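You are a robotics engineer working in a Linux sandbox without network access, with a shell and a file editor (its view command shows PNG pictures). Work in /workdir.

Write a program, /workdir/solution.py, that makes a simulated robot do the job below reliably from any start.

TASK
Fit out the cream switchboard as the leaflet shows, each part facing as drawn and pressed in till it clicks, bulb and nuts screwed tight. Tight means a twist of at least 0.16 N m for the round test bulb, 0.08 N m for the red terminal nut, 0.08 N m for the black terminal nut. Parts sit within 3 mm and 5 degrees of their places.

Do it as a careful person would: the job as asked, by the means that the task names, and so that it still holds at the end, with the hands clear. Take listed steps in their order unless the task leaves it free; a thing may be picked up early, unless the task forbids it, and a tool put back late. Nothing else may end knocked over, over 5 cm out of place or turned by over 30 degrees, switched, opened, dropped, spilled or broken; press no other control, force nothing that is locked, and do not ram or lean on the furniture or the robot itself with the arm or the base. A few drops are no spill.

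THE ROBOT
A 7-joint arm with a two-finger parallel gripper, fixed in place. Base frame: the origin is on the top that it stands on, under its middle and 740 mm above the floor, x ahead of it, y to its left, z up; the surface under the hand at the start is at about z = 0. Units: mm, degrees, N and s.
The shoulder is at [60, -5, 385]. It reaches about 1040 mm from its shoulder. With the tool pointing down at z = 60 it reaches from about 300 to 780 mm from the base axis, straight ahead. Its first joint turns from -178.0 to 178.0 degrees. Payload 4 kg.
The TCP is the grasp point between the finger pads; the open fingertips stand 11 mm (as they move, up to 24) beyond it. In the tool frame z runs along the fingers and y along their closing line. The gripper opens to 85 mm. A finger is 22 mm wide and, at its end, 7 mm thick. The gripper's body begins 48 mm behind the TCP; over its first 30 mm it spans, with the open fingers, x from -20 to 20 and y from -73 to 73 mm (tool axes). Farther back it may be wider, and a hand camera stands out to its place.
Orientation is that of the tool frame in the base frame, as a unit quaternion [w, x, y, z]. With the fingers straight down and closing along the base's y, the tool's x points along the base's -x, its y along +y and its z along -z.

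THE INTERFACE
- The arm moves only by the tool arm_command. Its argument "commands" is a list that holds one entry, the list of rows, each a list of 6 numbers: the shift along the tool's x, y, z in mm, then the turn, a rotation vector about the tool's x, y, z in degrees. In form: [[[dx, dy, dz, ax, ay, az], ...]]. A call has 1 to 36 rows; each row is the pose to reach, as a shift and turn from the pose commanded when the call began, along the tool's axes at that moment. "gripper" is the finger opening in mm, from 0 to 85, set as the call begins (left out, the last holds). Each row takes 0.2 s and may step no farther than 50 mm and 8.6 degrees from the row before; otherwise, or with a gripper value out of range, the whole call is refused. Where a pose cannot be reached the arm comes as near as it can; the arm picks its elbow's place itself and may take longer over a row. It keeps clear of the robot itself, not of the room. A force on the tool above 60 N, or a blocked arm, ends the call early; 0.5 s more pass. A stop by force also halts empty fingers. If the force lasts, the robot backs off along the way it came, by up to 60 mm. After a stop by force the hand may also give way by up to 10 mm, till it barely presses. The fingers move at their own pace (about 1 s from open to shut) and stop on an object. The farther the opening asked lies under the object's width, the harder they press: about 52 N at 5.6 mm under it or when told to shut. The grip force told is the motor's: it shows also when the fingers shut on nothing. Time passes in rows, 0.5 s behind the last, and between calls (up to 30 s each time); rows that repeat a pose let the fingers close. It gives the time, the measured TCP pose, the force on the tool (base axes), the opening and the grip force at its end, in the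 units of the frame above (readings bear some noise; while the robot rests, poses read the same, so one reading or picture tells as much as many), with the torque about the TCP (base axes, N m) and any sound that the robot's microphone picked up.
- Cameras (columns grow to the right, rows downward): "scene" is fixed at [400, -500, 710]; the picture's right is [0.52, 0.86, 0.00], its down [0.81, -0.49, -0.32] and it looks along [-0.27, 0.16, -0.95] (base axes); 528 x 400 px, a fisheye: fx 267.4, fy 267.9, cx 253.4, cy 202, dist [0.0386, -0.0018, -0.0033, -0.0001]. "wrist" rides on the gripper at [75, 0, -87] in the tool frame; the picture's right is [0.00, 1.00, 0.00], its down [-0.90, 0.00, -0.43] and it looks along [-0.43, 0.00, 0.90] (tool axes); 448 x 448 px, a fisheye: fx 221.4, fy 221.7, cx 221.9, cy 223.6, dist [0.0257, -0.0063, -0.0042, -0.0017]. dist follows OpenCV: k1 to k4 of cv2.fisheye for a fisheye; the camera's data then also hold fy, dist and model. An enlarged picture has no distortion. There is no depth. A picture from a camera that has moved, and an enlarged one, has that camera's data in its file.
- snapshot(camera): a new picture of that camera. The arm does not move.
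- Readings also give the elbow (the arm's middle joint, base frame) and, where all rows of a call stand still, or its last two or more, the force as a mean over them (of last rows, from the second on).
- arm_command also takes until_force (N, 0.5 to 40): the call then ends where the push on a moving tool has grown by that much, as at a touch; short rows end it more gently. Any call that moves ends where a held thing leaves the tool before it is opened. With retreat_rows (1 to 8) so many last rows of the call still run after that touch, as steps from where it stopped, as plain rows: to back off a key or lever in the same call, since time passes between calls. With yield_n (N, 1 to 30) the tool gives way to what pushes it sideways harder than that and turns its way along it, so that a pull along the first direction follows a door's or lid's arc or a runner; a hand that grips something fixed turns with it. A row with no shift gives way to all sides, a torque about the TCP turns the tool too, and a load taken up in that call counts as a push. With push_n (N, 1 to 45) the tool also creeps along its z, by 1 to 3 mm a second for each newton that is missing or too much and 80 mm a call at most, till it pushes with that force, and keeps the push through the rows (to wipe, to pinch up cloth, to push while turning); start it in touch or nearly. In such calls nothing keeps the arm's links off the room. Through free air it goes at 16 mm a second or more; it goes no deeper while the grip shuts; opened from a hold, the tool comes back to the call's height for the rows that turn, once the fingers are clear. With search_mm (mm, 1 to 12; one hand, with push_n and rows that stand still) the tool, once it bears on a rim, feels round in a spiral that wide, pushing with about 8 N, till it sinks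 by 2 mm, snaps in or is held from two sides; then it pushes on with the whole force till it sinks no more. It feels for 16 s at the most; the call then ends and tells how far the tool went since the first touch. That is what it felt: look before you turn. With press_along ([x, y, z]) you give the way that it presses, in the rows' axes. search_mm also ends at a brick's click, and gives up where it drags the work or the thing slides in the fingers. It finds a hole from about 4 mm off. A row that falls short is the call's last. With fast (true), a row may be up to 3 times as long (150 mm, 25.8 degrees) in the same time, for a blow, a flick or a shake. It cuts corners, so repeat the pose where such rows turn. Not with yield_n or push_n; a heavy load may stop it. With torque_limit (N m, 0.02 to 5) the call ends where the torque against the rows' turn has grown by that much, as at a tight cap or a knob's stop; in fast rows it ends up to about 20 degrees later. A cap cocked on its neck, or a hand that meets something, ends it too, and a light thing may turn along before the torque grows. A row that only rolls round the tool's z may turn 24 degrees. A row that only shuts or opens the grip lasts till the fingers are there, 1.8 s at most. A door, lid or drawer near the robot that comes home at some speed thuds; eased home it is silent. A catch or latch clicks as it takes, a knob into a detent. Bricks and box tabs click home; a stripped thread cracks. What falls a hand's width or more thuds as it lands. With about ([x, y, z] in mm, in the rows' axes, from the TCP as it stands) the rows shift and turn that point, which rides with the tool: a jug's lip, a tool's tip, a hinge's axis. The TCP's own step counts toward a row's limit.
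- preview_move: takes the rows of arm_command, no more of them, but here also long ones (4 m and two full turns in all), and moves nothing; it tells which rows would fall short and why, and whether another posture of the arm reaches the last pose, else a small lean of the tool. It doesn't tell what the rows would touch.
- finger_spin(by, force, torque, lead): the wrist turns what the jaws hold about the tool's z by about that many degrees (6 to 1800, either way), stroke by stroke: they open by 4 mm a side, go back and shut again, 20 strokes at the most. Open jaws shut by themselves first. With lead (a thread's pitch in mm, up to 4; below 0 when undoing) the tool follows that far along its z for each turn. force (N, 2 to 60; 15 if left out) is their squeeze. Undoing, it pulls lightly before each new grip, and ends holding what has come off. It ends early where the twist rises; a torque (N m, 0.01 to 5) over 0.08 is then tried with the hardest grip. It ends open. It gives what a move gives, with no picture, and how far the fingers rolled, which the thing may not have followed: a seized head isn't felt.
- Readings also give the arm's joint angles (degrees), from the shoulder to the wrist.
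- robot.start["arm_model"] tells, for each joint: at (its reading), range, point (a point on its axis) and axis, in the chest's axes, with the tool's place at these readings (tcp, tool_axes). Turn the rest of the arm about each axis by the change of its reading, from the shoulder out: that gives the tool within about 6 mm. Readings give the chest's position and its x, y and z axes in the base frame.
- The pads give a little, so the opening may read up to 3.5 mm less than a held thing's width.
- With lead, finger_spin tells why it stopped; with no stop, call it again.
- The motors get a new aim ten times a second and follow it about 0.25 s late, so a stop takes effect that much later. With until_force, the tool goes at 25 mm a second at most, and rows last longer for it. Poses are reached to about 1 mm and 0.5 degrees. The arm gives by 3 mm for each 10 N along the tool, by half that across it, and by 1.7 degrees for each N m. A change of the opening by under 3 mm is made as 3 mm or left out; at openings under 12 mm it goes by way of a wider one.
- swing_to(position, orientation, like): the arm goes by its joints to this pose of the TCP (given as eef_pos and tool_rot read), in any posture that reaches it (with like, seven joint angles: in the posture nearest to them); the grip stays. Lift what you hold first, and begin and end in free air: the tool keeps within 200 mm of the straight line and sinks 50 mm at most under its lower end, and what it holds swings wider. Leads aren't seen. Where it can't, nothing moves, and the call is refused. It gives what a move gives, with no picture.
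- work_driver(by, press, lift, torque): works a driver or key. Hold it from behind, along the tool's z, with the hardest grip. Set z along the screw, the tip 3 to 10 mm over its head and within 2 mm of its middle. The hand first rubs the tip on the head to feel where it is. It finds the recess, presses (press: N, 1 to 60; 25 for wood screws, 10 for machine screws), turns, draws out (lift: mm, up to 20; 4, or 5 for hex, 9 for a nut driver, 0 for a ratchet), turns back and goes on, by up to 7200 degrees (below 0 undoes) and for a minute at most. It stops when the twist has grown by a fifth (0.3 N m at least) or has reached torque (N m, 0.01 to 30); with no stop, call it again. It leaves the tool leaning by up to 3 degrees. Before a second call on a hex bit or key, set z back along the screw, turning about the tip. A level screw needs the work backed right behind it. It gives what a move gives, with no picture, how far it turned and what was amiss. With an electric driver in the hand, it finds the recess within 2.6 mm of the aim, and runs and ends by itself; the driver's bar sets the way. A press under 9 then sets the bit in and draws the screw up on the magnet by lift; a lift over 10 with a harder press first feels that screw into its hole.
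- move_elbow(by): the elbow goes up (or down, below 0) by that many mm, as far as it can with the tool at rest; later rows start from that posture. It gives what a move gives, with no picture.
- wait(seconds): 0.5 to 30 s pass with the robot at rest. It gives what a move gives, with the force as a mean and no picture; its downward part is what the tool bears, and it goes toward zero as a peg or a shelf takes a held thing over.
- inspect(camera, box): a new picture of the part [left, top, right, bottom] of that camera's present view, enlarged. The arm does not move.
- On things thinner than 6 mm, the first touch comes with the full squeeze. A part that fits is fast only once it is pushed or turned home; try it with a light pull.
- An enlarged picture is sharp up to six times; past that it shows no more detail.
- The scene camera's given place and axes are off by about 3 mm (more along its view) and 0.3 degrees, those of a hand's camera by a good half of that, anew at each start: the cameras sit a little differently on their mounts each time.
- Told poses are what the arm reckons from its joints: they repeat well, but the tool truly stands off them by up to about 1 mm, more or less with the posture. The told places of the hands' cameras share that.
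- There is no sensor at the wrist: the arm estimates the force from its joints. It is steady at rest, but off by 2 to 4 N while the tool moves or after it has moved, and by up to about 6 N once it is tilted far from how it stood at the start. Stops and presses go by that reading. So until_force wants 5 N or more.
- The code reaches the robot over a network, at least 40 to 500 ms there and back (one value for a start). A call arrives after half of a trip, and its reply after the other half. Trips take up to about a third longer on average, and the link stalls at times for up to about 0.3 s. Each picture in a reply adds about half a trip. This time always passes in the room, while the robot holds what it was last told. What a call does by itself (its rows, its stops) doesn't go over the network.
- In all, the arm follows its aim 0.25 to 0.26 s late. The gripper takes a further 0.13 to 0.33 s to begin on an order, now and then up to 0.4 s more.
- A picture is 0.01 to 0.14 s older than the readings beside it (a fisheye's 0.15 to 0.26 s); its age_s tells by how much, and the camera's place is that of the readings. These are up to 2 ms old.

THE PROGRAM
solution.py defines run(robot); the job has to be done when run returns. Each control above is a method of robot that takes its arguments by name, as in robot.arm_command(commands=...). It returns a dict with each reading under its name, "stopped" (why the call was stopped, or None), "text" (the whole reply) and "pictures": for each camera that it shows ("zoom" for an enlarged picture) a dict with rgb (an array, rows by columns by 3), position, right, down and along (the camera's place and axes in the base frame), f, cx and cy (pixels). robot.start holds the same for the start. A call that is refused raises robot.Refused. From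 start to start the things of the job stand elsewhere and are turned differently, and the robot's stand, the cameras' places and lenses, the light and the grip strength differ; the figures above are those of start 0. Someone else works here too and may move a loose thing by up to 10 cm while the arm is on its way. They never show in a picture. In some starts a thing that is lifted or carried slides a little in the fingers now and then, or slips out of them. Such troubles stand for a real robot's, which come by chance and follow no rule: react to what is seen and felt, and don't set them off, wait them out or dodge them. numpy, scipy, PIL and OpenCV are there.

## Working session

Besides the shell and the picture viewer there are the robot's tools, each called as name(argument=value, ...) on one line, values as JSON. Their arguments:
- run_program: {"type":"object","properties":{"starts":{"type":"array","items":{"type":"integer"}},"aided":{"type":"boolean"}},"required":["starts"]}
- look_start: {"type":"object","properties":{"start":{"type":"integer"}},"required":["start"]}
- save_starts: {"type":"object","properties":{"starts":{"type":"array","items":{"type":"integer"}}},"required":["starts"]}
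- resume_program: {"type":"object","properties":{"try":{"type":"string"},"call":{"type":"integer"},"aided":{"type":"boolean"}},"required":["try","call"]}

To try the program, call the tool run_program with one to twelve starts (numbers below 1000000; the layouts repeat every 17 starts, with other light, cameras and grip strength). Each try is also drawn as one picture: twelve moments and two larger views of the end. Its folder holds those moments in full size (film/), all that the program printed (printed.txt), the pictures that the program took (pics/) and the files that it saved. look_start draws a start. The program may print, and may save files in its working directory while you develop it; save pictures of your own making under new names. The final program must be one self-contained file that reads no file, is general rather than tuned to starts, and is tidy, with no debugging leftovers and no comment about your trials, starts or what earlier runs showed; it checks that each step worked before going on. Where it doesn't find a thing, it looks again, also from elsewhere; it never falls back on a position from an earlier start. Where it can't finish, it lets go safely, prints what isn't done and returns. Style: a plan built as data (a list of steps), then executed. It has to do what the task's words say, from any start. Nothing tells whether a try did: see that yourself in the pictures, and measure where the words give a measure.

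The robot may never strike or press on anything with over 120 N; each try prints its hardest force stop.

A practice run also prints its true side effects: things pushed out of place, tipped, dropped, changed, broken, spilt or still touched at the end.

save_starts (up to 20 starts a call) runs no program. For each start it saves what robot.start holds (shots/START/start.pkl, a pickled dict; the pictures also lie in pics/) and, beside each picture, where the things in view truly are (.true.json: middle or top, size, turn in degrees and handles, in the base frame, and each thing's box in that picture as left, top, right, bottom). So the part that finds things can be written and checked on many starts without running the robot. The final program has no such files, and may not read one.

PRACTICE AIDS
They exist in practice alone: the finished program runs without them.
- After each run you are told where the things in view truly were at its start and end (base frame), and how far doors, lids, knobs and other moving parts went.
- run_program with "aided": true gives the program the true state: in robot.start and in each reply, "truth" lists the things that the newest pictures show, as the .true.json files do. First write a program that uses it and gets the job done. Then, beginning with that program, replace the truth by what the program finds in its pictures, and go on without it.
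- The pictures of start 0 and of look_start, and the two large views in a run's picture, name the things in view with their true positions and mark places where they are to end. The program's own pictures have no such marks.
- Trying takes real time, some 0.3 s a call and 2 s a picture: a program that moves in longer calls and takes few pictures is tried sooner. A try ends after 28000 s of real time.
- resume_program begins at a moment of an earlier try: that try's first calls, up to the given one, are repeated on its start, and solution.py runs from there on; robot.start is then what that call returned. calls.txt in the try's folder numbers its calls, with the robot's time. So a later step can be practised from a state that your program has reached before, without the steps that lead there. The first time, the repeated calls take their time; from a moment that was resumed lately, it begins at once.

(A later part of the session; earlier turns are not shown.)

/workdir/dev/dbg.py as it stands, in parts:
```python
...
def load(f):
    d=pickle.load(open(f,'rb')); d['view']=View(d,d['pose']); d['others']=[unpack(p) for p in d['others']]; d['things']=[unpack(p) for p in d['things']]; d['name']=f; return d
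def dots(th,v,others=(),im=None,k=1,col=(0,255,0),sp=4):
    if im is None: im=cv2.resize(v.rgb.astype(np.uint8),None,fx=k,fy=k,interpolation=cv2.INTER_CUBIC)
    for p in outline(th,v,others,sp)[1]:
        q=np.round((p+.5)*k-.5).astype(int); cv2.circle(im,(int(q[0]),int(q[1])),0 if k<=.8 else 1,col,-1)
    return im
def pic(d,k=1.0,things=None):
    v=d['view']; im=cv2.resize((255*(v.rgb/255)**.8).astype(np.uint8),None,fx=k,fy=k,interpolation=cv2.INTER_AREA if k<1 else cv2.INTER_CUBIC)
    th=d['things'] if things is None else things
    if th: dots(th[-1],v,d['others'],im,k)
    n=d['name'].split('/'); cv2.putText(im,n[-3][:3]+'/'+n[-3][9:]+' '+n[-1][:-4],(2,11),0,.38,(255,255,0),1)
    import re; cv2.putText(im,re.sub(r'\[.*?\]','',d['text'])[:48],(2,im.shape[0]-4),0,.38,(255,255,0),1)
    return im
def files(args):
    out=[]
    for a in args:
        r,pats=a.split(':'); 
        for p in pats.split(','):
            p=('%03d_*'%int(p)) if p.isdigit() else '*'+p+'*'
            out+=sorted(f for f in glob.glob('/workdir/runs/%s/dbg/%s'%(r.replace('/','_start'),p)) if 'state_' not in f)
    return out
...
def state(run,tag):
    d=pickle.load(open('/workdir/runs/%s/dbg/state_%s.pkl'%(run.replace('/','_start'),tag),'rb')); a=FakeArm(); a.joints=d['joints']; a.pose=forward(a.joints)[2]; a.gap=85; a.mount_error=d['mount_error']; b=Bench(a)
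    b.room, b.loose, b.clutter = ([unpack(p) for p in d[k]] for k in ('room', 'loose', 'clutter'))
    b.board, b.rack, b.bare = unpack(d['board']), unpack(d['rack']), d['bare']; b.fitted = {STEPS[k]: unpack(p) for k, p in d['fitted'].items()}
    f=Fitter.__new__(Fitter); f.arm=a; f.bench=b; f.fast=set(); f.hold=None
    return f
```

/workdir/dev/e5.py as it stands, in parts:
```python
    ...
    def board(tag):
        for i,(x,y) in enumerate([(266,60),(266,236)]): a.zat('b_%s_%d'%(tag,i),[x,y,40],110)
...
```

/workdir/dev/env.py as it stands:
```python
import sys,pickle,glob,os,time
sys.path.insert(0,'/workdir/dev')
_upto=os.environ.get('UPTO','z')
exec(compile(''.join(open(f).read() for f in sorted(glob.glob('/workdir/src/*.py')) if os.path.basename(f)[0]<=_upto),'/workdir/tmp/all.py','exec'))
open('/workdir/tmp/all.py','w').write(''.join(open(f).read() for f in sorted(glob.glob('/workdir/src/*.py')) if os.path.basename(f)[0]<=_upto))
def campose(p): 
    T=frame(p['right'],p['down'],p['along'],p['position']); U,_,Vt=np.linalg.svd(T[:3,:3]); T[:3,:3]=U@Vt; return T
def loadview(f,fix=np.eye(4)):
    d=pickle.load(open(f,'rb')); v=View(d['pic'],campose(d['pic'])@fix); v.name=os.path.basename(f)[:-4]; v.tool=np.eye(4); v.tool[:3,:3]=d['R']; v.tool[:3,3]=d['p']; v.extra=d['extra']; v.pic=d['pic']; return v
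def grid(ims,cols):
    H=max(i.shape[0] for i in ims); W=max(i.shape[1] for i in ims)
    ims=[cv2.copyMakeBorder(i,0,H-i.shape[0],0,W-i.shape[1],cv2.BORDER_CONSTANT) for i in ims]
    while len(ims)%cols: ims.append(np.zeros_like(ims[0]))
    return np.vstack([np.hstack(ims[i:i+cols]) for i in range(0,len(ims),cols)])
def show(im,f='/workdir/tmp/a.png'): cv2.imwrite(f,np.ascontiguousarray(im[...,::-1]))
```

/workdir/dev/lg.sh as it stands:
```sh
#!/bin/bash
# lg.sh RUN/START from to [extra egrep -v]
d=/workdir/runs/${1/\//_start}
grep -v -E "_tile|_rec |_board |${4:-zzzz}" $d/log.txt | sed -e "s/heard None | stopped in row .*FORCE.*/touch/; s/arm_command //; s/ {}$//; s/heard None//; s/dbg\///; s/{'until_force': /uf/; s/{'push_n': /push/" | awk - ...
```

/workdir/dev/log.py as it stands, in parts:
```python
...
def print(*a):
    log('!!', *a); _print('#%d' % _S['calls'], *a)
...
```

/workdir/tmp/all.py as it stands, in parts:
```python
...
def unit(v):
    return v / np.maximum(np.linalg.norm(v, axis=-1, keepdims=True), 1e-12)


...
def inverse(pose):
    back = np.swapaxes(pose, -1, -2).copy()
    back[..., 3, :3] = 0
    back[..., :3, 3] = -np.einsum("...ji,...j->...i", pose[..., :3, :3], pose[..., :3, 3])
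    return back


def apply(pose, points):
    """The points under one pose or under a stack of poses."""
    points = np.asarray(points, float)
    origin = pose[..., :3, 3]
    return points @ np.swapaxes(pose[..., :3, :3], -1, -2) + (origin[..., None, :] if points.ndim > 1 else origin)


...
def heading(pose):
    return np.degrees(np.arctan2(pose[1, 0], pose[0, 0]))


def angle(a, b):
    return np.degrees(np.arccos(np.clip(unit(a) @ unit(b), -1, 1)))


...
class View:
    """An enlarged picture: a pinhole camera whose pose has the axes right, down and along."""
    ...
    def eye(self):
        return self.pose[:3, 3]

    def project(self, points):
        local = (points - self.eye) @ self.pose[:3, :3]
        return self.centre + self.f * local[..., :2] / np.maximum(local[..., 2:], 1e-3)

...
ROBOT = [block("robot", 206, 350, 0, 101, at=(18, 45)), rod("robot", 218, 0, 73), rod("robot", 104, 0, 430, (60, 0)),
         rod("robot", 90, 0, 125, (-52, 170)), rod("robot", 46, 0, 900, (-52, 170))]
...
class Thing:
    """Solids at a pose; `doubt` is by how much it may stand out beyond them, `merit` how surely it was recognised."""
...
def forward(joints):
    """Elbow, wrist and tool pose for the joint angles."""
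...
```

```bash
cd /workdir/dev && export OMP_NUM_THREADS=1 OPENBLAS_NUM_THREADS=1; cat > t7.py <<'E'
from env import *
np.set_printoptions(suppress=True,linewidth=200)
D=[]
for s in (4,5,8,9): D+=[(s,)+d for d in pickle.load(open('/workdir/runs/031_start%d/swings.pkl'%s,'rb'))]
for s,a,b,r,t in D:
    if r is None:
        e,w,T=forward(b)
        print(s,a.round().astype(int),b.round().astype(int),T[:3,3].round().astype(int),'tilt',round(angle(T[:3,2],-Z)),t[22:50])
ok=[d for d in D if d[3] is not None]
print(len(ok),'q6 small accepted',sorted(round(d[2][5],1) for d in ok if abs(d[2][5])<16))
print('large dev',[(d[2].round(),d[3].round()) for d in ok if np.abs(d[3]-d[2]).max()>8][:10])
E
python3 t7.py
```

```text
4 [ -77   19    2   88 -145  -89   24] [ -92  -10    0   90 -144  -82   17] [-127 -315  615] tilt 39 it found no way there; nothi
4 [ -80    4    5   89 -145  -85   21] [ -92  -10    0   90 -144  -82   17] [-127 -315  615] tilt 39 it found no way there; nothi
4 [ -81   -3    7   90 -145  -84   19] [ -92  -10    0   90 -144  -82   17] [-127 -315  615] tilt 39 it found no way there; nothi
4 [ -82   -7    8   90 -144  -84   18] [ -92  -10    0   90 -144  -82   17] [-127 -315  615] tilt 39 it found no way there; nothi
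4 [-28   7   6  84 -60 -76  20] [ -56  -10    0   90 -114  -67   24] [  49 -456  762] tilt 73 it found no way there; nothi
4 [-34  -2  11  87 -86 -72  22] [ -56  -10    0   90 -114  -67   24] [  49 -456  762] tilt 73 it found no way there; nothi
4 [ -43   -6    8   89 -100  -70   23] [ -56  -10    0   90 -114  -67   24] [  49 -456  762] tilt 73 it found no way there; nothi
4 [ -48   -8    6   90 -106  -68   24] [ -56  -10    0   90 -114  -67   24] [  49 -456  762] tilt 73 it found no way there; nothi
4 [ -48   -8    6   90 -106  -68   24] [-48   2   4  99 -56 -66  12] [ 163 -516  882] tilt 116 it found no way there; nothi
5 [-45  -4   5  87 -94 -38  59] [ -79  -10    0   90 -140 -100   37] [ -92 -256  616] tilt 40 it found no way there; nothi
5 [ -57   -7    7   89 -116  -69   48] [ -79  -10    0   90 -140 -100   37] [ -92 -256  616] tilt 40 it found no way there; nothi
5 [ -64   -9    7   90 -128  -85   42] [ -79  -10    0   90 -140 -100   37] [ -92 -256  616] tilt 40 it found no way there; nothi
5 [ -64   -9    7   90 -128  -85   42] [ -72  -10    3   90 -134  -93   40] [ -92 -312  639] tilt 46 it found no way there; nothi
5 [ -14    6    1   91   96 -100   12] [ -44  -10    0   90  156 -103   16] [298 -62 570] tilt 23 it found no way there; nothi
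5 [ -21   -2    8   91  126 -102   14] [ -44  -10    0   90  156 -103   16] [298 -62 570] tilt 23 it found no way there; nothi
5 [ -32   -6    5   90  142 -102   15] [ -44  -10    0   90  156 -103   16] [298 -62 570] tilt 23 it found no way there; nothi
5 [ -34   -8    6   90  149 -102   15] [ -44  -10    0   90  156 -103   16] [298 -62 570] tilt 23 it found no way there; nothi
5 [ -34   -8    6   90  149 -102   15] [ -39   -9    3   90  153 -103   15] [313 -43 575] tilt 27 it found no way there; nothi
5 [ -57   28    2   96 -149  -69    8] [ -75  -10    0   90 -148  -69    7] [  10 -413  630] tilt 44 it found no way there; nothi
5 [ -63    9    6   93 -150  -69    8] [ -75  -10    0   90 -148  -69    7] [  10 -413  630] tilt 44 it found no way there; nothi
5 [ -64   -1    8   92 -149  -69    8] [ -75  -10    0   90 -148  -69    7] [  10 -413  630] tilt 44 it found no way there; nothi
5 [ -64   -6    9   91 -148  -69    7] [ -75  -10    0   90 -148  -69    7] [  10 -413  630] tilt 44 it found no way there; nothi
5 [ -64   -8    9   91 -148  -70    7] [ -75  -10    0   90 -148  -69    7] [  10 -413  630] tilt 44 it found no way there; nothi
5 [ -64   -8    9   91 -148  -70    7] [ -70   -9    5   90 -148  -70    7] [  12 -416  620] tilt 42 it found no way there; nothi
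5 [-27  27   1 104 -61 -60  -2] [-40 -10   0  90 -61 -60  -2] [ 188 -414 1009] tilt 120 it found no way there; nothi
5 [-32   8   2  97 -61 -59  -2] [-40 -10   0  90 -61 -60  -2] [ 188 -414 1009] tilt 120 it found no way there; nothi
5 [-33  -1   4  94 -61 -60  -2] [-40 -10   0  90 -61 -60  -2] [ 188 -414 1009] tilt 120 it found no way there; nothi
5 [ 39   0  14  90 -54 -75  -4] [-16  11   0  90   1 -73 -17] [ 576 -145 1012] tilt 152 it found no way there; nothi
5 [-93  18   3  89 109 -68 -38] [-81 -10   0  90 105 -64 -28] [ 382 -340  805] tilt 81 it found no way there; nothi
5 [-88   4   1  89 108 -66 -34] [-81 -10   0  90 105 -64 -28] [ 382 -340  805] tilt 81 it found no way there; nothi
5 [-86  -3   0  90 106 -65 -31] [-81 -10   0  90 105 -64 -28] [ 382 -340  805] tilt 81 it found no way there; nothi
5 [-86  -3   0  90 106 -65 -31] [-70  15   0 103  53 -69 -31] [ 469 -456  745] tilt 109 it found no way there; nothi
5 [-81   6  -3  96  80 -67 -32] [-70  15   0 103  53 -69 -31] [ 469 -456  745] tilt 109 it found no way there; nothi
5 [ -35   31    1   70  158 -108  -20] [  -2   39   -8   85   95 -103  -18] [491 318 576] tilt 98 it found no way there; nothi
5 [ -18   35   -4   78  127 -105  -19] [  -2   39   -8   85   95 -103  -18] [491 318 576] tilt 98 it found no way there; nothi
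5 [  -2   40   -9   84   96 -102  -18] [ 31  47 -16 100  32 -98 -15] [479 538 626] tilt 133 it found no way there; nothi
5 [  -2   40   -9   84   96 -102  -18] [  14   44  -12   92   64 -100  -17] [483 444 643] tilt 124 it found no way there; nothi
5 [ -3 -10  -2  90  35  -3 -77] [-40 -10   0  90 -21 -63  -1] [ 252 -286 1132] tilt 154 it found no way there; nothi
5 [-23 -10  -2  90   8 -32 -40] [-40 -10   0  90 -21 -63  -1] [ 252 -286 1132] tilt 154 it found no way there; nothi
5 [-31 -10  -1  90  -6 -48 -21] [-40 -10   0  90 -21 -63  -1] [ 252 -286 1132] tilt 154 it found no way there; nothi
5 [-31 -10  -1  90  -6 -48 -21] [-36 -10   0  90 -13 -55 -11] [ 326 -259 1129] tilt 153 it found no way there; nothi
8 [-51  -7   6  93  60 -10 -73] [-92 -10   0  90  90 -56 -32] [ 300 -418  886] tilt 96 it found no way there; nothi
8 [-51  -7   6  93  60 -10 -73] [-72  -9   3  92  75 -33 -52] [ 343 -445  915] tilt 104 it found no way there; nothi
8 [-59  -8   7  92  69 -21 -64] [-72  -9   3  92  75 -33 -52] [ 343 -445  915] tilt 104 it found no way there; nothi
8 [-59  -8   7  92  69 -21 -64] [-65  -8   5  92  72 -27 -58] [ 354 -450  911] tilt 104 it found no way there; nothi
8 [-59  -8   7  92  69 -21 -64] [-56 -10   0  90  69 -21 -64] [ 433 -369  943] tilt 107 it found no way there; nothi
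8 [-95 -10  -1  90 -83  58 143] [-67 -10   0  90 -96  15 104] [ 342 -455  915] tilt 101 it found no way there; nothi
8 [-95 -10  -1  90 -83  58 143] [-81 -10   0  90 -90  37 124] [ 324 -443  896] tilt 98 it found no way there; nothi
8 [-95 -10  -1  90 -83  58 143] [-88 -10  -1  90 -87  48 134] [ 310 -433  876] tilt 94 it found no way there; nothi
8 [-95 -10  -1  90 -83  58 143] [-91 -10  -1  90 -85  53 138] [ 303 -426  864] tilt 92 it found no way there; nothi
8 [ -86   19   13   83  150 -106   13] [ -89  -10    0   90  150 -105   12] [ 211 -199  584] tilt 29 it found no way there; nothi
8 [ -83    4   11   86  150 -106   13] [ -89  -10    0   90  150 -105   12] [ 211 -199  584] tilt 29 it found no way there; nothi
8 [ -81   -3   10   88  150 -105   12] [ -89  -10    0   90  150 -105   12] [ 211 -199  584] tilt 29 it found no way there; nothi
8 [ -80   -7   10   90  151 -105   12] [ -89  -10    0   90  150 -105   12] [ 211 -199  584] tilt 29 it found no way there; nothi
8 [ -44   -7    2   93 -106  -28  -43] [ -94  -10    0   90 -158  -81    9] [ -78 -323  582] tilt 29 it found no way there; nothi
8 [ -44   -7    2   93 -106  -28  -43] [ -69   -8    1   92 -132  -54  -17] [  36 -486  691] tilt 62 it found no way there; nothi
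8 [ -53   -8    4   92 -119  -42  -29] [ -69   -8    1   92 -132  -54  -17] [  36 -486  691] tilt 62 it found no way there; nothi
8 [ -58   -8    5   93 -125  -48  -23] [ -69   -8    1   92 -132  -54  -17] [  36 -486  691] tilt 62 it found no way there; nothi
8 [ -58   -8    5   93 -125  -48  -23] [ -64   -8    3   92 -129  -51  -20] [  64 -499  706] tilt 65 it found no way there; nothi
8 [ -58   -8    5   93 -125  -48  -23] [ -65   -9    4   92 -125  -48  -23] [  47 -507  731] tilt 70 it found no way there; nothi
8 [-84  17  -7 100  82  86 166] [-93 -10   0  90  82  87 166] [-260 -243  816] tilt 83 it found no way there; nothi
8 [-86   4  -2  95  82  86 166] [-93 -10   0  90  82  87 166] [-260 -243  816] tilt 83 it found no way there; nothi
8 [-88  -3   1  92  82  86 166] [-93 -10   0  90  82  87 166] [-260 -243  816] tilt 83 it found no way there; nothi
9 [ -89   20   -4   79 -157 -106    2] [ -91  -10    0   90 -157 -106    1] [ -58 -199  569] tilt 23 it found no way there; nothi
9 [ -90    5   -2   84 -157 -106    2] [ -91  -10    0   90 -157 -106    1] [ -58 -199  569] tilt 23 it found no way there; nothi
9 [ -91   -2   -1   87 -157 -106    2] [ -91  -10    0   90 -157 -106    1] [ -58 -199  569] tilt 23 it found no way there; nothi
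9 [-41  11  -7  92  81 -40  29] [-66 -10   0  90 136 -84 -28] [ 382 -194  643] tilt 47 it found no way there; nothi
9 [-49   0   1  91 108 -62   1] [-66 -10   0  90 136 -84 -28] [ 382 -194  643] tilt 47 it found no way there; nothi
9 [-52  -5   5  91 122 -73 -13] [-66 -10   0  90 136 -84 -28] [ 382 -194  643] tilt 47 it found no way there; nothi
9 [-60  -8   2  90 129 -78 -20] [-66 -10   0  90 136 -84 -28] [ 382 -194  643] tilt 47 it found no way there; nothi
9 [ -77   28    4  100 -110  -59    7] [ -98  -10    0   90 -109  -60    7] [-251 -362  797] tilt 79 it found no way there; nothi
9 [ -85    9    5   95 -109  -59    7] [ -98  -10    0   90 -109  -60    7] [-251 -362  797] tilt 79 it found no way there; nothi
9 [ -86   -1    8   92 -110  -60    8] [ -98  -10    0   90 -109  -60    7] [-251 -362  797] tilt 79 it found no way there; nothi
9 [ -86   -6   10   92 -109  -60    7] [ -98  -10    0   90 -109  -60    7] [-251 -362  797] tilt 79 it found no way there; nothi
9 [ -86   -6   10   92 -109  -60    7] [ -92   -8    5   91 -109  -60    7] [-248 -382  772] tilt 77 it found no way there; nothi
906 q6 small accepted [np.float64(-15.7), np.float64(-15.6), np.float64(-15.4), np.float64(-15.3), np.float64(-14.9), np.float64(-14.8), np.float64(-13.6), np.float64(-13.5), np.float64(-13.4), np.float64(-12.9), np.float64(-12.7), np.float64(-12.7), np.float64(-12.5), np.float64(-12.5), np.float64(-12.3), np.float64(-11.5), np.float64(-11.3), np.float64(-11.2), np.float64(-10.7), np.float64(-10.5), np.float64(-9.2), np.float64(-9.1), np.float64(-8.8), np.float64(-8.4), np.float64(-8.4), np.float64(-7.6), np.float64(-4.2), np.float64(-3.9), np.float64(-3.0), np.float64(-2.5), np.float64(-0.8), np.float64(0.5), np.float64(1.3), np.float64(2.3), np.float64(3.2), np.float64(4.0), np.float64(4.1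), np.float64(4.4), np.float64(4.8), np.float64(5.8), np.float64(6.1), np.float64(7.3), np.float64(7.6), np.float64(9.4), np.float64(10.0), np.float64(10.3), np.float64(12.2), np.float64(12.7), np.float64(12.8), np.float64(13.5), np.float64(15.0), np.float64(15.2)]
large dev [(array([ 34.,   0.,   0., 100.,   0.,  80., 155.]), array([ 24.,   0., -10., 100.,   0.,  80., 155.])), (array([ 82.,   0.,   0., 100.,   0.,  80., 162.]), array([ 68.,   0., -14., 100.,   0.,  80., 162.])), (array([-99.,   0.,   0., 100.,   0.,  80., 149.]), array([-89.,  -0.,  10., 100.,   0.,  80., 149.])), (array([ 56.,   0.,   0., 100.,   0.,  80.,  11.]), array([ 48.,   0.,  -8., 100.,   0.,  80.,  10.])), (array([-45.,  -3.,   5.,  97., -44.,  34., 111.]), array([-54.,  -3.,  -3.,  96., -45.,  35., 112.])), (array([ -55.,    0.,    0.,  100.,    0.,   80., -147.]), array([ -44.,   -0.,   11.,  100.,    0.,   80., -147.])), (array([-42.,  -2.,   3.,  87., -87., -71.,  22.]), array([-34.,  -2.,  11.,  87., -86., -72.,  22.])), (array([-22.,   3.,  -1.,  84., -50.,  24.,  81.]), array([-12.,   2.,  10.,  84., -51.,  25.,  82.])), (array([-83.,   0.,   0., 100.,   0.,  80., 162.]), array([-65.,  -0.,  18., 100.,   0.,  80., 162.])), (array([ -70.,   -3.,    0.,   97.,   39.,   28., -122.]), array([ -62.,   -4.,    8.,   97.,   40.,   28., -123.]))]
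```

```bash
cd /workdir; W=200 dev/lg.sh 030/9 0 9999 "uf|target" | grep -B8 -A22 "held thing left" | cut -c1-220 | head -90
```

```text
 496 #337 push20} [439.4, -36.6, 74.0] F [-4.2, 0.1, 19.7] gap 20.0 | 
 499 #338 push34} [438.8, -36.4, 73.0] F [-7.1, 0.3, 34.0] gap 20.0 heard snap | 
 506 #342 goal shift [-0.01 -0.85 0.09] [ 0. -0. -0.01]
 506 #343 097_seat_red_terminal e0.94 h 0.3
 506 #343 ===== 6 piano switch
 506 #343 plan piano switch 48 w54 hold 2.6 pick 1.3 (30) put 1.9 (60) at [ 120. -480. 14.] 1.3s
 517 #347 travel to [ 42. -375. 88.] [-101. 56. 1. 92. -13. 61. -12.]
 519 #350 098_confirm_piano_switch piano switch r2 [ 49.6 -363.7 11.7] p0.84 e0.90 s1.00 x0.02 ok d [0.3 0.4 0.2] [0.5 0.2 0.7]
 534 #357 swing_to {} [-74.8, -600.5, 107.1] F [1.3, 0.7, -1.0] gap 46.0 heard thud | the held thing left the tool; the commanded pose is now the measured one
 537 #357 !! piano switch: a swing was stopped (the held thing left the tool; the commanded pose is now the measured one)
 538 #358 survey [ -73. -614. 152.]
 550 #362 travel to [ -54. -527. 462.] [-101. 26. 2. 63. -1. 83. 1.]
 551 #377 survey [297. -84. 23.]
 574 #380 travel to [225. -59. 464.] [-19. -24. 0. 114. 0. 84. -0.]
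 575 #389 survey [ -70. -227. -0.]
 589 #398 survey [ 185. -481. -0.]
 592 #400 travel to [ 165. -404. 464.] [-74. 9. 2. 86. -1. 78. 1.]
 593 #408 survey [ 453. -211. -0.]
 602 #410 travel to [ 376. -169. 463.] [-33. 1. -5. 96. 0. 76. -0.]
 603 #421 survey [198. 43. -0.]
 616 #423 travel to [217. 12. 479.] [ -2. -18. 0. 108. -3. 96. 5.]
 617 #428 survey [721. 58. 0.]
 623 #431 travel to [602. 47. 459.] [ 4. 24. -2. 68. 1. 77. -1.]
 624 #443 survey [466. 312. 0.]
 636 #445 travel to [432. 286. 470.] [36. 20. -2. 70. 1. 88. -0.]
 637 #453 survey [ -84. -425. -0.]
 651 #457 travel to [ -13. -424. 466.] [ -93. 14. 4. 79. 4. 85. -102.]
 652 #463 plan piano switch 48 w54 hold 2.6 pick 1.2 (30) put 1.7 (60) at [ 70. -400. 14.] 1.4s
 665 #465 travel to [ -75. -305. 89.] [-89. 48. 1. 122. 50. 35. 17.]
 667 #468 165_confirm_piano_switch piano switch r2 [ -88.3 -299.7 11.6] p0.74 e0.87 s1.00 x0.00 ok d [-0.3 -0.3 0.1] [-0.1 0.4 0.4]
 684 #475 travel to [ 56. -391. 90.] [-132. 66. 0. 120. 99. -59. 7.]
 686 #478 166_hand_piano_switch e0.94 d(tool) [ 0.1 -0. -0. ] [ 0.2 -0. -0.1] gap 54.0
--
 1934 #1540 goal shift [-0.14 -0.18 0.11] [ 0. -0. 0.]
 1934 #1541 734_seat_fuse_base e0.91 h 1.1
 1934 #1541 !! fingertips fuse base
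 1938 #1543 travel to [315. 8. 141.] [ 13. 34. -0. 128. 17. 34. 17.]
 1939 #1545 uf8.0} [314.7, 9.7, 85.6] F [0.4, 0.3, 3.9] gap 34.4 touch
 1942 #1546 uf8.0} [315.0, 9.7, 85.7] F [0.4, -0.1, 2.1] gap 34.0 touch
 1943 #1547 push30} [315.8, 10.0, 84.4] F [0.3, -0.1, 29.2] gap 35.2 | {'stops so far': 1}
 1946 #1548 push45} [315.4, 9.2, 83.8] F [-2.1, 0.6, 46.0] gap 36.4 heard snap | {'stops so far': 1}
 1949 #1549 {} [313.5, 8.7, 103.6] F [-1.1, 0.5, 1.2] gap 37.6 | stopped in row 4: the held thing left the tool; the commanded pose is now the measured one {'stops so far': 1}
 1952 #1551 goal shift [ 0.18 -0.4 -0.07] [ 0. -0. -0.01]
 1952 #1552 736_seat_fuse_base e0.89 h 0.2
 1952 #1552 ===== 12 main switch
 1952 #1552 plan main switch 1 w54 hold 2.1 pick 0.9 (6) put 1.8 (6) at [345. 40. 45.] 0.8s
 1962 #1555 travel to [476. 333. 98.] [ 36. 51. 2. 90. -12. 38. -98.]
 1964 #1558 737_confirm_main_switch main switch r0 [474. 335.7 15.4] p0.58 e0.78 s1.00 x0.00 ok d [-1.3 0.3 -0.2] [-0.7 -0.1 0.2]
 1981 #1564 travel to [348. 42. 130.] [ 11. 33. -1. 131. 10. 22. 24.]
 1983 #1567 738_hand_main_switch e0.83 d(tool) [0.1 0.3 0.1] [-0.2 -0. -0.2] gap 54.0
 1983 #1568 goal shift [ 0.27 -0.82 0.13] [-0. -0. -0.01]
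 1989 #1573 740_hand_main_switch e0.81 d(tool) [ 0.1 -0.1 0.3] [-0.1 0.2 -0.1] gap 54.0
 1991 #1575 uf8.0} [346.3, 40.5, 70.1] F [-1.4, -1.7, 3.3] gap 54.0 touch
 1993 #1577 push20} [346.4, 40.4, 69.7] F [-3.2, -2.0, 19.1] gap 54.0 | {'stops so far': 1}
 1996 #1578 push34} [346.0, 40.3, 68.8] F [-6.3, -3.6, 34.7] gap 54.0 heard snap | {'stops so far': 1}
 2004 #1582 goal shift [ 0.28 -0.78 0.09] [ 0. -0. -0.01]
 2004 #1583 742_seat_main_switch e0.89 h -0.2
 2004 #1583 ===== 8 piano switch
 2004 #1583 survey [297. -84. 23.]
 2011 #1586 travel to [226. -58. 465.] [-19. -24. 1. 114. 0. 84. -0.]
 2012 #1593 survey [ -70. -227. -0.]
 2023 #1603 survey [ 185. -481. -0.]
 2026 #1605 travel to [ 164. -403. 464.] [-73. 9. 3. 86. -1. 78. 1.]
 2027 #1613 survey [ 453. -211. -0.]
--
 2136 #1699 plan piano switch 1 none 1.4s
 2136 #1699 plan piano switch 48 none 1.7s
 2136 #1699 plan piano switch 48 none 0.8s
 2136 #1699 plan piano switch 48 none 0.3s
 2136 #1699 plan piano switch 48 none 0.7s
 2136 #1699 plan piano switch 48 w26 hold 8.2 pick 1.8 (28) put 1.3 (28) at [ 220. -360. 14.] 5.8s
 2149 #1701 travel to [ 67. -164. 97.] [-106. 45. -1. 135. -17. 28. 64.]
 2151 #1704 809_confirm_piano_switch piano switch r0 [ 68.7 -149.7 15.9] p0.86 e0.89 s0.55 x0.00 ok d [ 0. -0.5 0.1] [-0.1 -0.6 -0.1]
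 2160 #1709 swing_to {} [154.6, -313.6, 88.4] F [-1.5, -0.1, 1.9] gap 18.0 | the held thing left the tool; the commanded pose is now the measured one {'stops so far': 1}
 2162 #1709 !! piano switch: a swing was stopped (the held thing left the tool; the commanded pose is now the measured one)
 2163 #1710 survey [ 161. -300. 126.]
 2169 #1713 travel to [ 151. -272. 471.] [-71. -4. 1. 98. -0. 85. 0.]
 2170 #1721 plan piano switch 48 none 0.7s
 2170 #1721 plan piano switch 48 w54 hold 1.9 pick 1.2 (0) put 0.4 (0) at [ 99. -409. 12.] 1.0s
 2185 #1724 travel to [ 189. -302. 86.] [-67. 40. -0. 129. 1. 10. 53.]
 2187 #1727 817_confirm_piano_switch piano switch r2 [ 185.1 -301.2 11.7] p0.83 e0.84 s1.00 x0.00 ok d [-0.2 -0.5 0.2] [-0. -0.6 -0. ]
 2198 #1732 travel to [ 104. -412. 86.] [-84. 44. -0. 113. 0. 23. 54.]
 2200 #1736 818_hand_piano_switch e0.87 d(tool) [-0.2 0. -0.1] [-0.2 0.2 -0.2] gap 54.0
 2206 #1740 819_hand_piano_switch e0.82 d(tool) [ 0.3 -0.1 0.2] [-0.2 -0. -0. ] gap 54.0
 2207 #1742 uf5} [103.7, -413.4, 27.4] F [-0.3, -0.4, 1.1] gap 54.0 touch
 2208 #1743 uf5} [103.8, -412.7, 27.0] F [-0.8, -0.2, 1.4] gap 54.0 touch
 2212 #1745 plan piano switch 48 w54 hold 2.6 pick 1.1 (30) put 1.9 (60) at [ 220. -360. 14.] 2.3s
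 2218 #1747 travel to [ 112. -416. 88.] [-69. 56. 1. 89. 21. 60. 25.]
 2220 #1750 820_confirm_piano_switch piano switch r2 [ 99.8 -410.8 11.7] p0.43 e0.87 s1.00 x0.00 ok d [-0.2 -0.8 0.2] [-0.1 0.5 0.4]
 2241 #1760 travel to [ 203. -360. 90.] [-109. 66. 0. 115. 109. -60. 1.]
```

View /workdir/runs/030_start9/film.png

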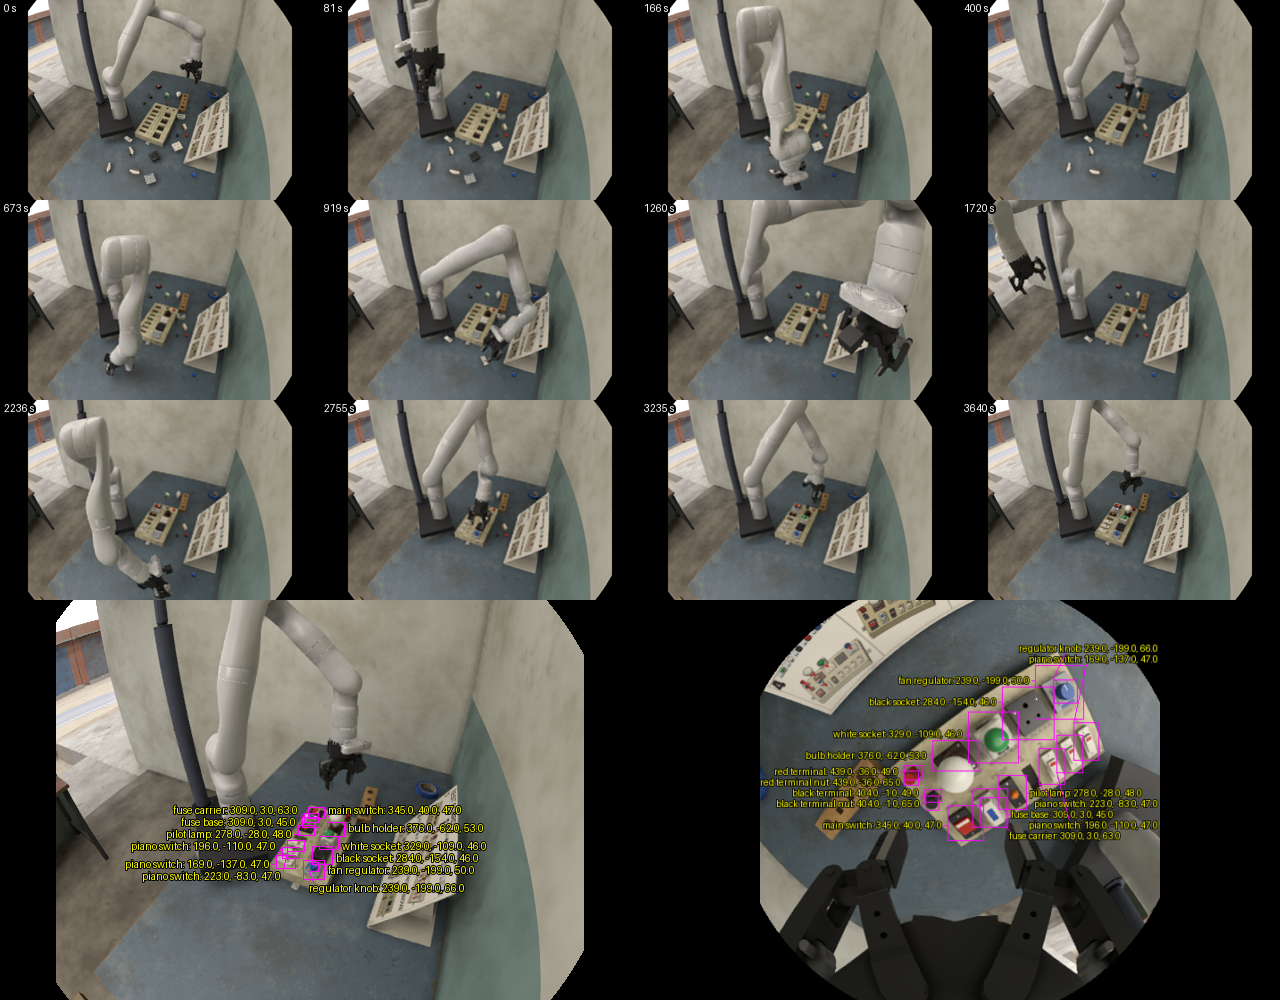

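```bash
cd /workdir && W=190 dev/lg.sh 030/8 0 9999 "target|survey" | grep -B7 -A2 -E "did not shut|has slipped" | cut -c1-200; echo; W=190 dev/lg.sh 030/7 0 9999 "target|survey" | grep -B5 -A4 -E "did not shut"; echo;  W=190 dev/lg.sh 030/8 0 9999 "survey" | grep -B16 -m1 -E "fingertips piano"; echo; W=230 dev/lg.sh 030/4 0 9999 "target" | grep -B5 -A8 -E "!! red nut"
```

```text
 414 #222 push34} [333.2, -105.4, 68.5] F [-1.8, 0.6, 35.2] gap 49.9 heard snap | 
 423 #226 goal shift [-0.29 0.11 -0.05] [-0. -0. -0.04]
 423 #227 085_seat_white_socket e0.98 h 0.9
 423 #227 ===== 3 bulb holder
 423 #227 plan bulb holder 4 w50 hold 2.2 pick 0.3 (0) put 1.4 (0) at [377. -61. 45.] 0.5s
 428 #229 travel to [447. 102. 98.] [ 14. 42. 0. 116. 0. 22. 35.]
 431 #232 086_confirm_bulb_holder bulb holder r0 [448.4 100.4 21.6] p0.62 e0.88 s1.00 x0.00 ok d [ 1.2 -0.3 -0.2] [ 0.2 -1. 0.3]
 440 #236 !! bulb holder: the fingers did not shut on it as they should
 449 #239 travel to [398. 88. 469.] [17. 2. 3. 92. -0. 82. 0.]
 450 #249 plan bulb holder 4 w50 hold 2.7 pick 0.2 (6) put 1.5 (6) at [377. -61. 45.] 0.8s
 471 #252 travel to [501. 61. 99.] [ 5. 46. 0. 102. -8. 36. -39.]
 474 #255 096_confirm_bulb_holder bulb holder r0 [500.2 62.6 21.3] p0.58 e0.80 s1.00 x0.00 ok d [ 1. 0. -0.5] [ 0.4 -0.4 -0.2]
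 482 #259 {} [502.1, 61.7, 97.8] F [1.6, 0.4, -0.6] gap 41.9 | stopped in row 6: the held thing left the tool; the commanded pose is now the measured one
 484 #259 !! bulb holder: it has slipped in the fingers
 491 #262 travel to [414. 51. 464.] [ 5. 1. -3. 96. 0. 76. 0.]
 492 #275 plan bulb holder 4 w50 hold 2.2 pick 0.2 (0) put 1.4 (0) at [377. -61. 45.] 0.5s
--
 1860 #959 237_hand_fuse_carrier e0.89 d(tool) [-0. -0.2 -0.1] [ 0. -0. 0.] gap 46.1
 1862 #961 uf5} [440.8, 145.3, 28.6] F [0.5, 0.8, 0.0] gap 46.1 touch
 1863 #962 uf5} [440.8, 145.3, 28.6] F [0.5, 0.9, 0.0] gap 46.1 touch
 1868 #964 plan fuse carrier 48 w46 hold 2.5 pick 1.3 (30) put 1.7 (60) at [410. 220. 10.] 3.9s
 1880 #967 travel to [440. 134. 89.] [ -3. 48. 0. 120. -67. 33. -23.]
 1883 #970 238_confirm_fuse_carrier fuse carrier r2 [441.9 150.1 10.5] p0.70 e0.98 s1.00 x0.01 ok d [1.9 0.1 0.5] [0.9 0. 0.5]
 1891 #974 {} [442.7, 133.2, 87.4] F [1.3, 2.3, -0.1] gap 38.1 | stopped in row 6: the held thing left the tool; the commanded pose is now the measured one
 1893 #974 !! fuse carrier: it has slipped in the fingers
 1901 #977 travel to [386. 128. 468.] [16. 2. -5. 93. 0. 81. -0.]
 1903 #983 plan fuse carrier 48 w46 hold 2.5 pick 1.2 (24) put 2.8 (66) at [ -20. -390. 10.] 8.0s

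 799 #483 114_hand_piano_switch e0.84 d(tool) [0.1 0.6 0. ] [-0.1 0. 0.2] gap 54.0
 800 #485 uf5} [553.8, -149.6, 28.0] F [1.4, -0.4, 3.9] gap 54.0 touch
 806 #488 plan piano switch 1 w23 hold 3.9 pick 0.6 (24) put 2.1 (24) at [215. 23. 45.] 0.7s
 820 #494 travel to [ 570. -161. 102.] [-29. 59. 0. 76. -24. 61. -46.]
 822 #497 115_confirm_piano_switch piano switch r0 [ 570.8 -149.1 15.9] p0.86 e0.94 s1.00 x0.05 ok d [0.8 0.9 0.3] [-0.3 0.1 0.5]
 831 #502 !! piano switch: the fingers did not shut on it as they should
 838 #505 travel to [ 513. -132. 467.] [-16. 19. 0. 73. -0. 84. 0.]
 839 #514 plan piano switch 1 w23 hold 3.9 pick 0.8 (24) put 3.0 (24) at [215. 23. 45.] 1.0s
 859 #517 travel to [ 614. -207. 103.] [-31. 67. -2. 54. -18. 74. 133.]
 862 #520 124_confirm_piano_switch piano switch r0 [ 612.9 -196.9 15.8] p0.88 e0.96 s1.00 x0.00 ok d [0.2 0.1 0.2] [-1.1 0.1 -0.1]

 1295 #664 uf5} [-46.0, -374.4, 30.5] F [-0.1, -0.4, -0.8] gap 54.1 touch
 1297 #665 uf5} [-45.5, -374.4, 30.5] F [0.0, 0.3, -1.2] gap 54.1 touch
 1302 #667 plan piano switch 1 w54 hold 4.0 pick 0.9 (30) put 1.9 (30) at [224. -81. 45.] 1.0s
 1315 #671 travel to [ -23. -384. 99.] [-84. 51. 0. 103. 32. 49. 28.]
 1318 #674 168_confirm_piano_switch piano switch r0 [ -30.8 -380.5 15.7] p0.70 e0.83 s1.00 x0.01 ok d [-0.8 -0.5 0.1] [-0.4 0.5 1.1]
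 1337 #681 travel to [230. -75. 131.] [ 6. 39. -0. 138. 35. 33. 3.]
 1340 #684 169_hand_piano_switch e0.94 d(tool) [ 0.3 -1. 0.2] [-0. -0.3 0. ] gap 54.1
 1340 #685 goal shift [-0.52 -0.38 -0.39] [ 0. -0. -0.02]
 1347 #689 171_hand_piano_switch e0.87 d(tool) [-0. -0. -0.] [-0. -0. 0.] gap 54.1
 1349 #690 target [229.5 -76.5 70.4] at [229.5 -76.6 87.7] rot [-0.4 -0.1 0.4]
 1349 #691 uf8.0} [229.0, -76.5, 71.9] F [1.7, -0.1, 1.0] gap 54.1 touch
 1351 #692 uf8.0} [229.0, -76.6, 71.9] F [1.8, -0.2, 0.9] gap 54.1 touch
 1352 #693 push20} [228.9, -76.6, 71.5] F [3.3, 1.0, 20.9] gap 54.1 | 
 1356 #694 push34} [228.5, -76.8, 68.4] F [3.9, 1.4, 31.7] gap 54.1 | 
 1364 #698 goal shift [-0.42 -0.45 -0.09] [ 0. -0. -0.02]
 1364 #699 173_seat_piano_switch e0.89 h 1.6
 1364 #699 !! fingertips piano switch

 2857 #1580 plan red nut 12 none 0.0s
 2857 #1580 plan red nut 48 w18 hold 2.2 pick 1.2 (24) put 1.3 (24) at [120. 480. 0.] 7.3s
 2875 #1584 travel to [275. -8. 92.] [-24. 44. -1. 135. -36. 25. -2.]
 2877 #1587 536_confirm_red_nut red nut r0 [269.8 -0.8 9.8] p0.90 e0.91 s0.78 x0.01 ok d [-0.5 -0.5 0. ] [ 0.4 -0.2 -1.1]
 2885 #1592 swing_to {} [414.9, -46.3, 147.3] F [-0.1, -1.6, -0.8] gap 10.4 | the held thing left the tool; the commanded pose is now the measured one
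 2887 #1592 !! red nut: a swing was stopped (the held thing left the tool; the commanded pose is now the measured one)
 2889 #1593 survey [417. -41. 184.]
 2894 #1595 travel to [351. -33. 466.] [ -9. -6. -2. 102. -0. 80. 1.]
 2895 #1605 plan red nut 48 none 2.4s
 2895 #1605 plan red nut 48 w18 hold 1.2 pick 1.3 (0) put 1.1 (0) at [115. 488. 9.] 2.1s
 2918 #1608 travel to [413. -1. 90.] [ 0. 41. 1. 125. -2. 14. -34.]
 2920 #1611 546_confirm_red_nut red nut r2 [413.3 -2.3 9. ] p0.82 e0.76 s1.00 x0.01 ok d [-0.5 -0.1 0. ] [0.2 0.1 0.4]
 2936 #1618 travel to [121. 479. 89.] [81. 48. -2. 99. 3. 32. 35.]
 2939 #1621 547_hand_red_nut e0.86 d(tool) [0.1 0.3 0.1] [-0. -0.1 0.1] gap 18.7
```

```bash
cd /workdir/dev && export OMP_NUM_THREADS=1 OPENBLAS_NUM_THREADS=1; cat > t8.py <<'E'
from dbg import *
ims=[]
for run,spot in (('030/8',(53,-140,20)),('030/9',(69,-140,20)),('030/4',(140,-29,20)),('030/5',(49,240,20))):
    best=[]
    for f in files([run+':tile,rec,confirm']):
        d=pickle.load(open(f,'rb')); v=View(d,d['pose']); p=v.project(np.array([spot],float))[0]
        if np.all(np.abs(p-224)<170): best.append((tuple((v.eye/60).round()),f,np.abs(p-224).max()))
    seen=set()
    for key,f,c in sorted(best,key=lambda b:b[2]):
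        if key not in seen and len(seen)<2: seen.add(key); d=load(f); ims.append(pic(d,.75,[Thing(ROBOT,np.eye(4))]) if 0 else dots(Thing(ROBOT,np.eye(4)),d['view'],(),pic(d,.75,[]),.75)); print(f,d['view'].eye.round())
show(grid(ims,4))
E
python3 t8.py
```

```text
/workdir/runs/030_start8/dbg/015_rec.pkl [ -60. -208.  561.]
/workdir/runs/030_start8/dbg/156_rec.pkl [ 159. -218.  561.]
/workdir/runs/030_start9/dbg/327_rec.pkl [-149. -114.  560.]
/workdir/runs/030_start9/dbg/572_rec.pkl [ 192. -268.  560.]
/workdir/runs/030_start4/dbg/014_rec.pkl [ 131. -228.  561.]
/workdir/runs/030_start4/dbg/410_confirm_piano_switch.pkl [157. -30. 201.]
/workdir/runs/030_start5/dbg/367_tile.pkl [186. 204. 561.]
/workdir/runs/030_start5/dbg/420_tile.pkl [235. 383. 561.]
```

View /workdir/tmp/a.png

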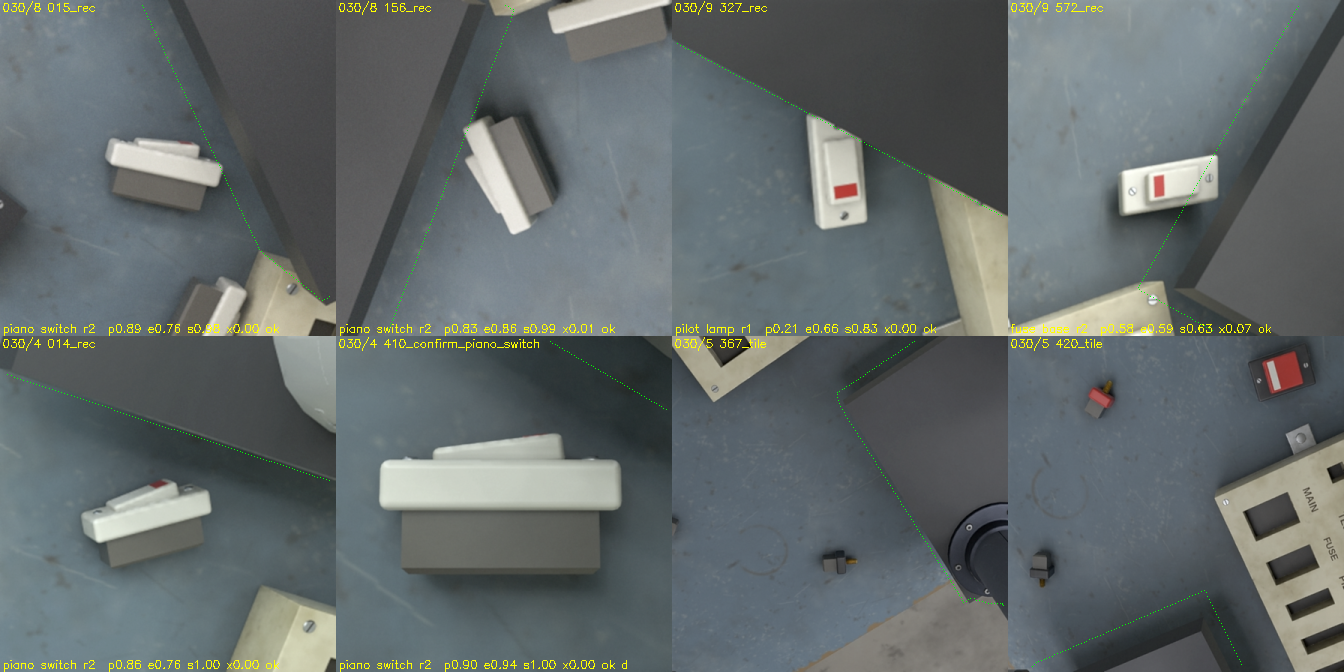

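```bash
cd /workdir/dev && cat truthworld.py dry.py; ls ../shots; ls ../shots/4 ../shots/4/pics; python3 -c "
import json,glob
d=json.load(open(glob.glob('/workdir/shots/4/pics/*scene*true.json')[0])); print(str(d)[:900])"
```

```text
from env import *
import json
NAMES={'fan regulator':REGULATOR,'black socket':BLACK_SOCKET,'white socket':WHITE_SOCKET,'bulb holder':HOLDER,'black terminal':BLACK_TERMINAL,'red terminal':RED_TERMINAL,'piano switch':PIANO,'pilot lamp':PILOT,'fuse base':FUSE_BASE,'main switch':MAIN,'green night lamp':NIGHT_LAMP,'round test bulb':BULB,'black terminal nut':BLACK_NUT,'red terminal nut':RED_NUT,'regulator knob':KNOB,'fuse carrier':CARRIER}
def true_pose(t):
    k=NAMES[t['name']]; return shift(*t['centre'][:2])@turn(Z,t['yaw'])@level(k,turn(Y,-t['tilt']))
def level(k,R):
    R=R@shift(*-k.middle); return shift(z=-apply(R,k.corners)[:,2].min())@R
def truth(s):
    seen={}
    for f in glob.glob(f'/workdir/shots/{s}/pics/*.true.json'):
        for t in json.load(open(f))['things']: seen[tuple(t['centre'])]=t
    return [Thing(NAMES[t['name']].solids,true_pose(t),0,NAMES[t['name']]) for t in seen.values()]
# offline dry run of the planner: dry.py RUN/START [tag]
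from dbg import *
np.set_printoptions(suppress=True)
def refresh(b):
    b.room[2]=Thing(WALLS,b.board.pose)
def dry(f,verbose=True):
    b=f.bench; a=f.arm; tl=lambda T: round(angle(T[:3,2],-Z)); out=[]
    def go(joints,cloud,what):
        t0=time.process_time(); r=plan_route(a.joints,joints,cloud,b.obstacles()); dt=time.process_time()-t0
        n=None if r is None else len(r); L=0 if r is None else np.abs(np.diff(np.vstack([a.joints,r]),axis=0)).max(1).sum()
        a.joints=joints; return '%s n%s %d° %.1fs'%(what,n,L,dt)
    def pick(part,carry):
        s=go(carry.pick.joints,hand_balls(carry.hold.opening),'to'); b.lift_off(part); b.held=replace(part,pose=inverse(carry.hold.tool)); f.hold=carry.hold
        s+=' | '+go(carry.put.joints,np.concatenate([hand_balls(round(carry.hold.width)),balls(b.held.corners,3)]),'carry')
        out.append('   %s at %s: w%.0f hold %.1f pick %.1f (%d) put %.1f (%d) %s'%(part.kind.name,part.middle.round()[:2],carry.hold.width,carry.hold.cost,carry.pick.cost,tl(carry.pick.tool),carry.put.cost,tl(carry.put.tool),s)); return True
    def set_down(stand,support): b.loose.append(replace(b.held,pose=stand.part,doubt=2.0)); b.held=None; out[-1]+=' -> %s r%d'%(stand.part[:2,3].round(),int(np.argmax([(apply(b.loose[-1].kind.spins,r[2,:3])@stand.part[2,:3]).max() for r in b.loose[-1].kind.rests])))
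    def insert(step,stand): b.fitted[step]=replace(b.held,pose=stand.part,doubt=.5); b.held=None; out[-1]+=' -> seat'
    f.pick,f.set_down,f.insert=pick,set_down,insert
    def find(kind):
        p=[q for q in b.loose if q.kind is kind]
        if not p: raise LookupError('none')
        return p
    f.find=find
    moves=0; fails=[]
    for step in STEPS:
        if step in b.fitted: continue
        for k in range(5):
            t0=time.process_time()
            try: f.move(step)
            except (Setback,LookupError) as e: out.append('   FAIL %s %s'%(step.kind.name,e)); fails.append(step.kind.name); break
            finally:
                out[-1]+=' (%.0fs)'%(time.process_time()-t0)
                if verbose or 'nNone' in out[-1] or 'FAIL' in out[-1]: print(out[-1],flush=True)
            moves+=1
            if step in b.fitted: break
        else: fails.append(step.kind.name+' loops')
    print('moves',moves,'fails',fails,'cpu %.0f'%time.process_time())
if __name__=='__main__':
    f=state(sys.argv[1],sys.argv[2] if len(sys.argv)>2 else 'explored'); refresh(f.bench); dry(f)
0
1
10
11
12
13
14
15
16
2
3
4
5
6
7
8
9
../shots/4:
pics
start.pkl

../shots/4/pics:
000_scene.json
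000_scene.png
000_scene.true.json
000_wrist.json
000_wrist.png
000_wrist.true.json
{'time_s': 0.0, 'things': [{'name': 'red terminal', 'centre': [69.0, 618.0, 10.0], 'size': [20.0, 20.0, 36.0], 'yaw': 52.0, 'tilt': 90, 'foot_top_z': [0.0, 20.0], 'box': [374, 283, 387, 300]}, {'name': 'black terminal', 'centre': [502.0, 620.0, 10.0], 'size': [20.0, 20.0, 36.0], 'yaw': -92.0, 'tilt': 90, 'foot_top_z': [0.0, 20.0], 'box': [190, 385, 205, 404]}, {'name': 'bulb holder', 'centre': [204.0, 435.0, 22.0], 'size': [50.0, 50.0, 43.0], 'yaw': -109.0, 'tilt': 0, 'foot_top_z': [0.0, 43.0], 'box': [276, 240, 302, 266]}, {'name': 'white socket', 'centre': [409.0, 196.0, 15.0], 'size': [50.0, 50.0, 30.0], 'yaw': -20.0, 'tilt': 0, 'foot_top_z': [0.0, 30.0], 'box': [159, 200, 181, 223]}, {'name': 'black socket', 'centre': [286.0, -331.0, 15.0], 'size': [50.0, 50.0, 30.0], 'yaw': 67.0, 'tilt': 0, 'foot_top_z': [0.0, 30.0], 'box': [160, 100, 175, 113]}, {'name': 'fan regulator', 'centre': 
```

```bash
cd /workdir/dev && export OMP_NUM_THREADS=1 OPENBLAS_NUM_THREADS=1; cat > t9.py <<'E'
from dbg import *
import json
ims=[]
for run in ('030/4','030/5','030/8','030/9','023/0','023/2'):
    f=state(run,'explored'); b=f.bench; s=run.split('/')[1]
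    cam=json.load(open('/workdir/shots/%s/pics/000_scene.json'%s)); im=cv2.imread('/workdir/shots/%s/pics/000_scene.png'%s)[...,::-1]
    st=pickle.load(open('/workdir/shots/%s/start.pkl'%s,'rb'))['pictures']['scene']; im=np.asarray(st['rgb'],np.uint8)
    xs,ys=np.meshgrid(np.arange(-900,900,4.),np.arange(600,-600,-4.)); P=apply(b.board.pose,np.stack([xs,ys,0*xs],-1).reshape(-1,3))
    L=apply(inverse(campose(st)),P); th=np.arctan2(np.linalg.norm(L[:,:2],axis=1),L[:,2]); bent=th*np.polyval([*st['dist'][::-1],1],th**2)
    px=unit(L[:,:2])*bent[:,None]*(st['f'],st['fy'])+(st['cx'],st['cy'])
    o=cv2.remap(im,px.reshape(*xs.shape,2).astype(np.float32),None,cv2.INTER_LINEAR)
    for x in range(-800,900,200): cv2.line(o,((x+900)//4,0),((x+900)//4,6),(255,255,0)); cv2.putText(o,str(x),((x+900)//4-10,16),0,.3,(255,255,0))
    for y in range(-400,600,200): cv2.line(o,(0,(600-y)//4),(6,(600-y)//4),(255,255,0)); cv2.putText(o,str(y),(8,(600-y)//4+3),0,.3,(255,255,0))
    cv2.rectangle(o,((-740+900)//4,(600-460)//4),((640+900)//4,(600+320)//4),(0,255,0),1)
    q=apply(inverse(b.board.pose),np.zeros(3)); cv2.circle(o,(int(q[0]+900)//4,int(600-q[1])//4),4,(255,0,0),-1); print(run,'robot in board frame',q.round(),round(heading(b.board.pose)))
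    ims.append(o)
show(grid(ims,3))
E
python3 t9.py
```

```text
030/4 robot in board frame [ 201. -269.    0.] -90
030/5 robot in board frame [ 150. -271.   -0.] -90
030/8 robot in board frame [ 153. -269.    0.] -135
030/9 robot in board frame [ 150. -270.    0.] -135
023/0 robot in board frame [ 150. -270.   -0.] -90
023/2 robot in board frame [ 200. -269.    0.] -135
```

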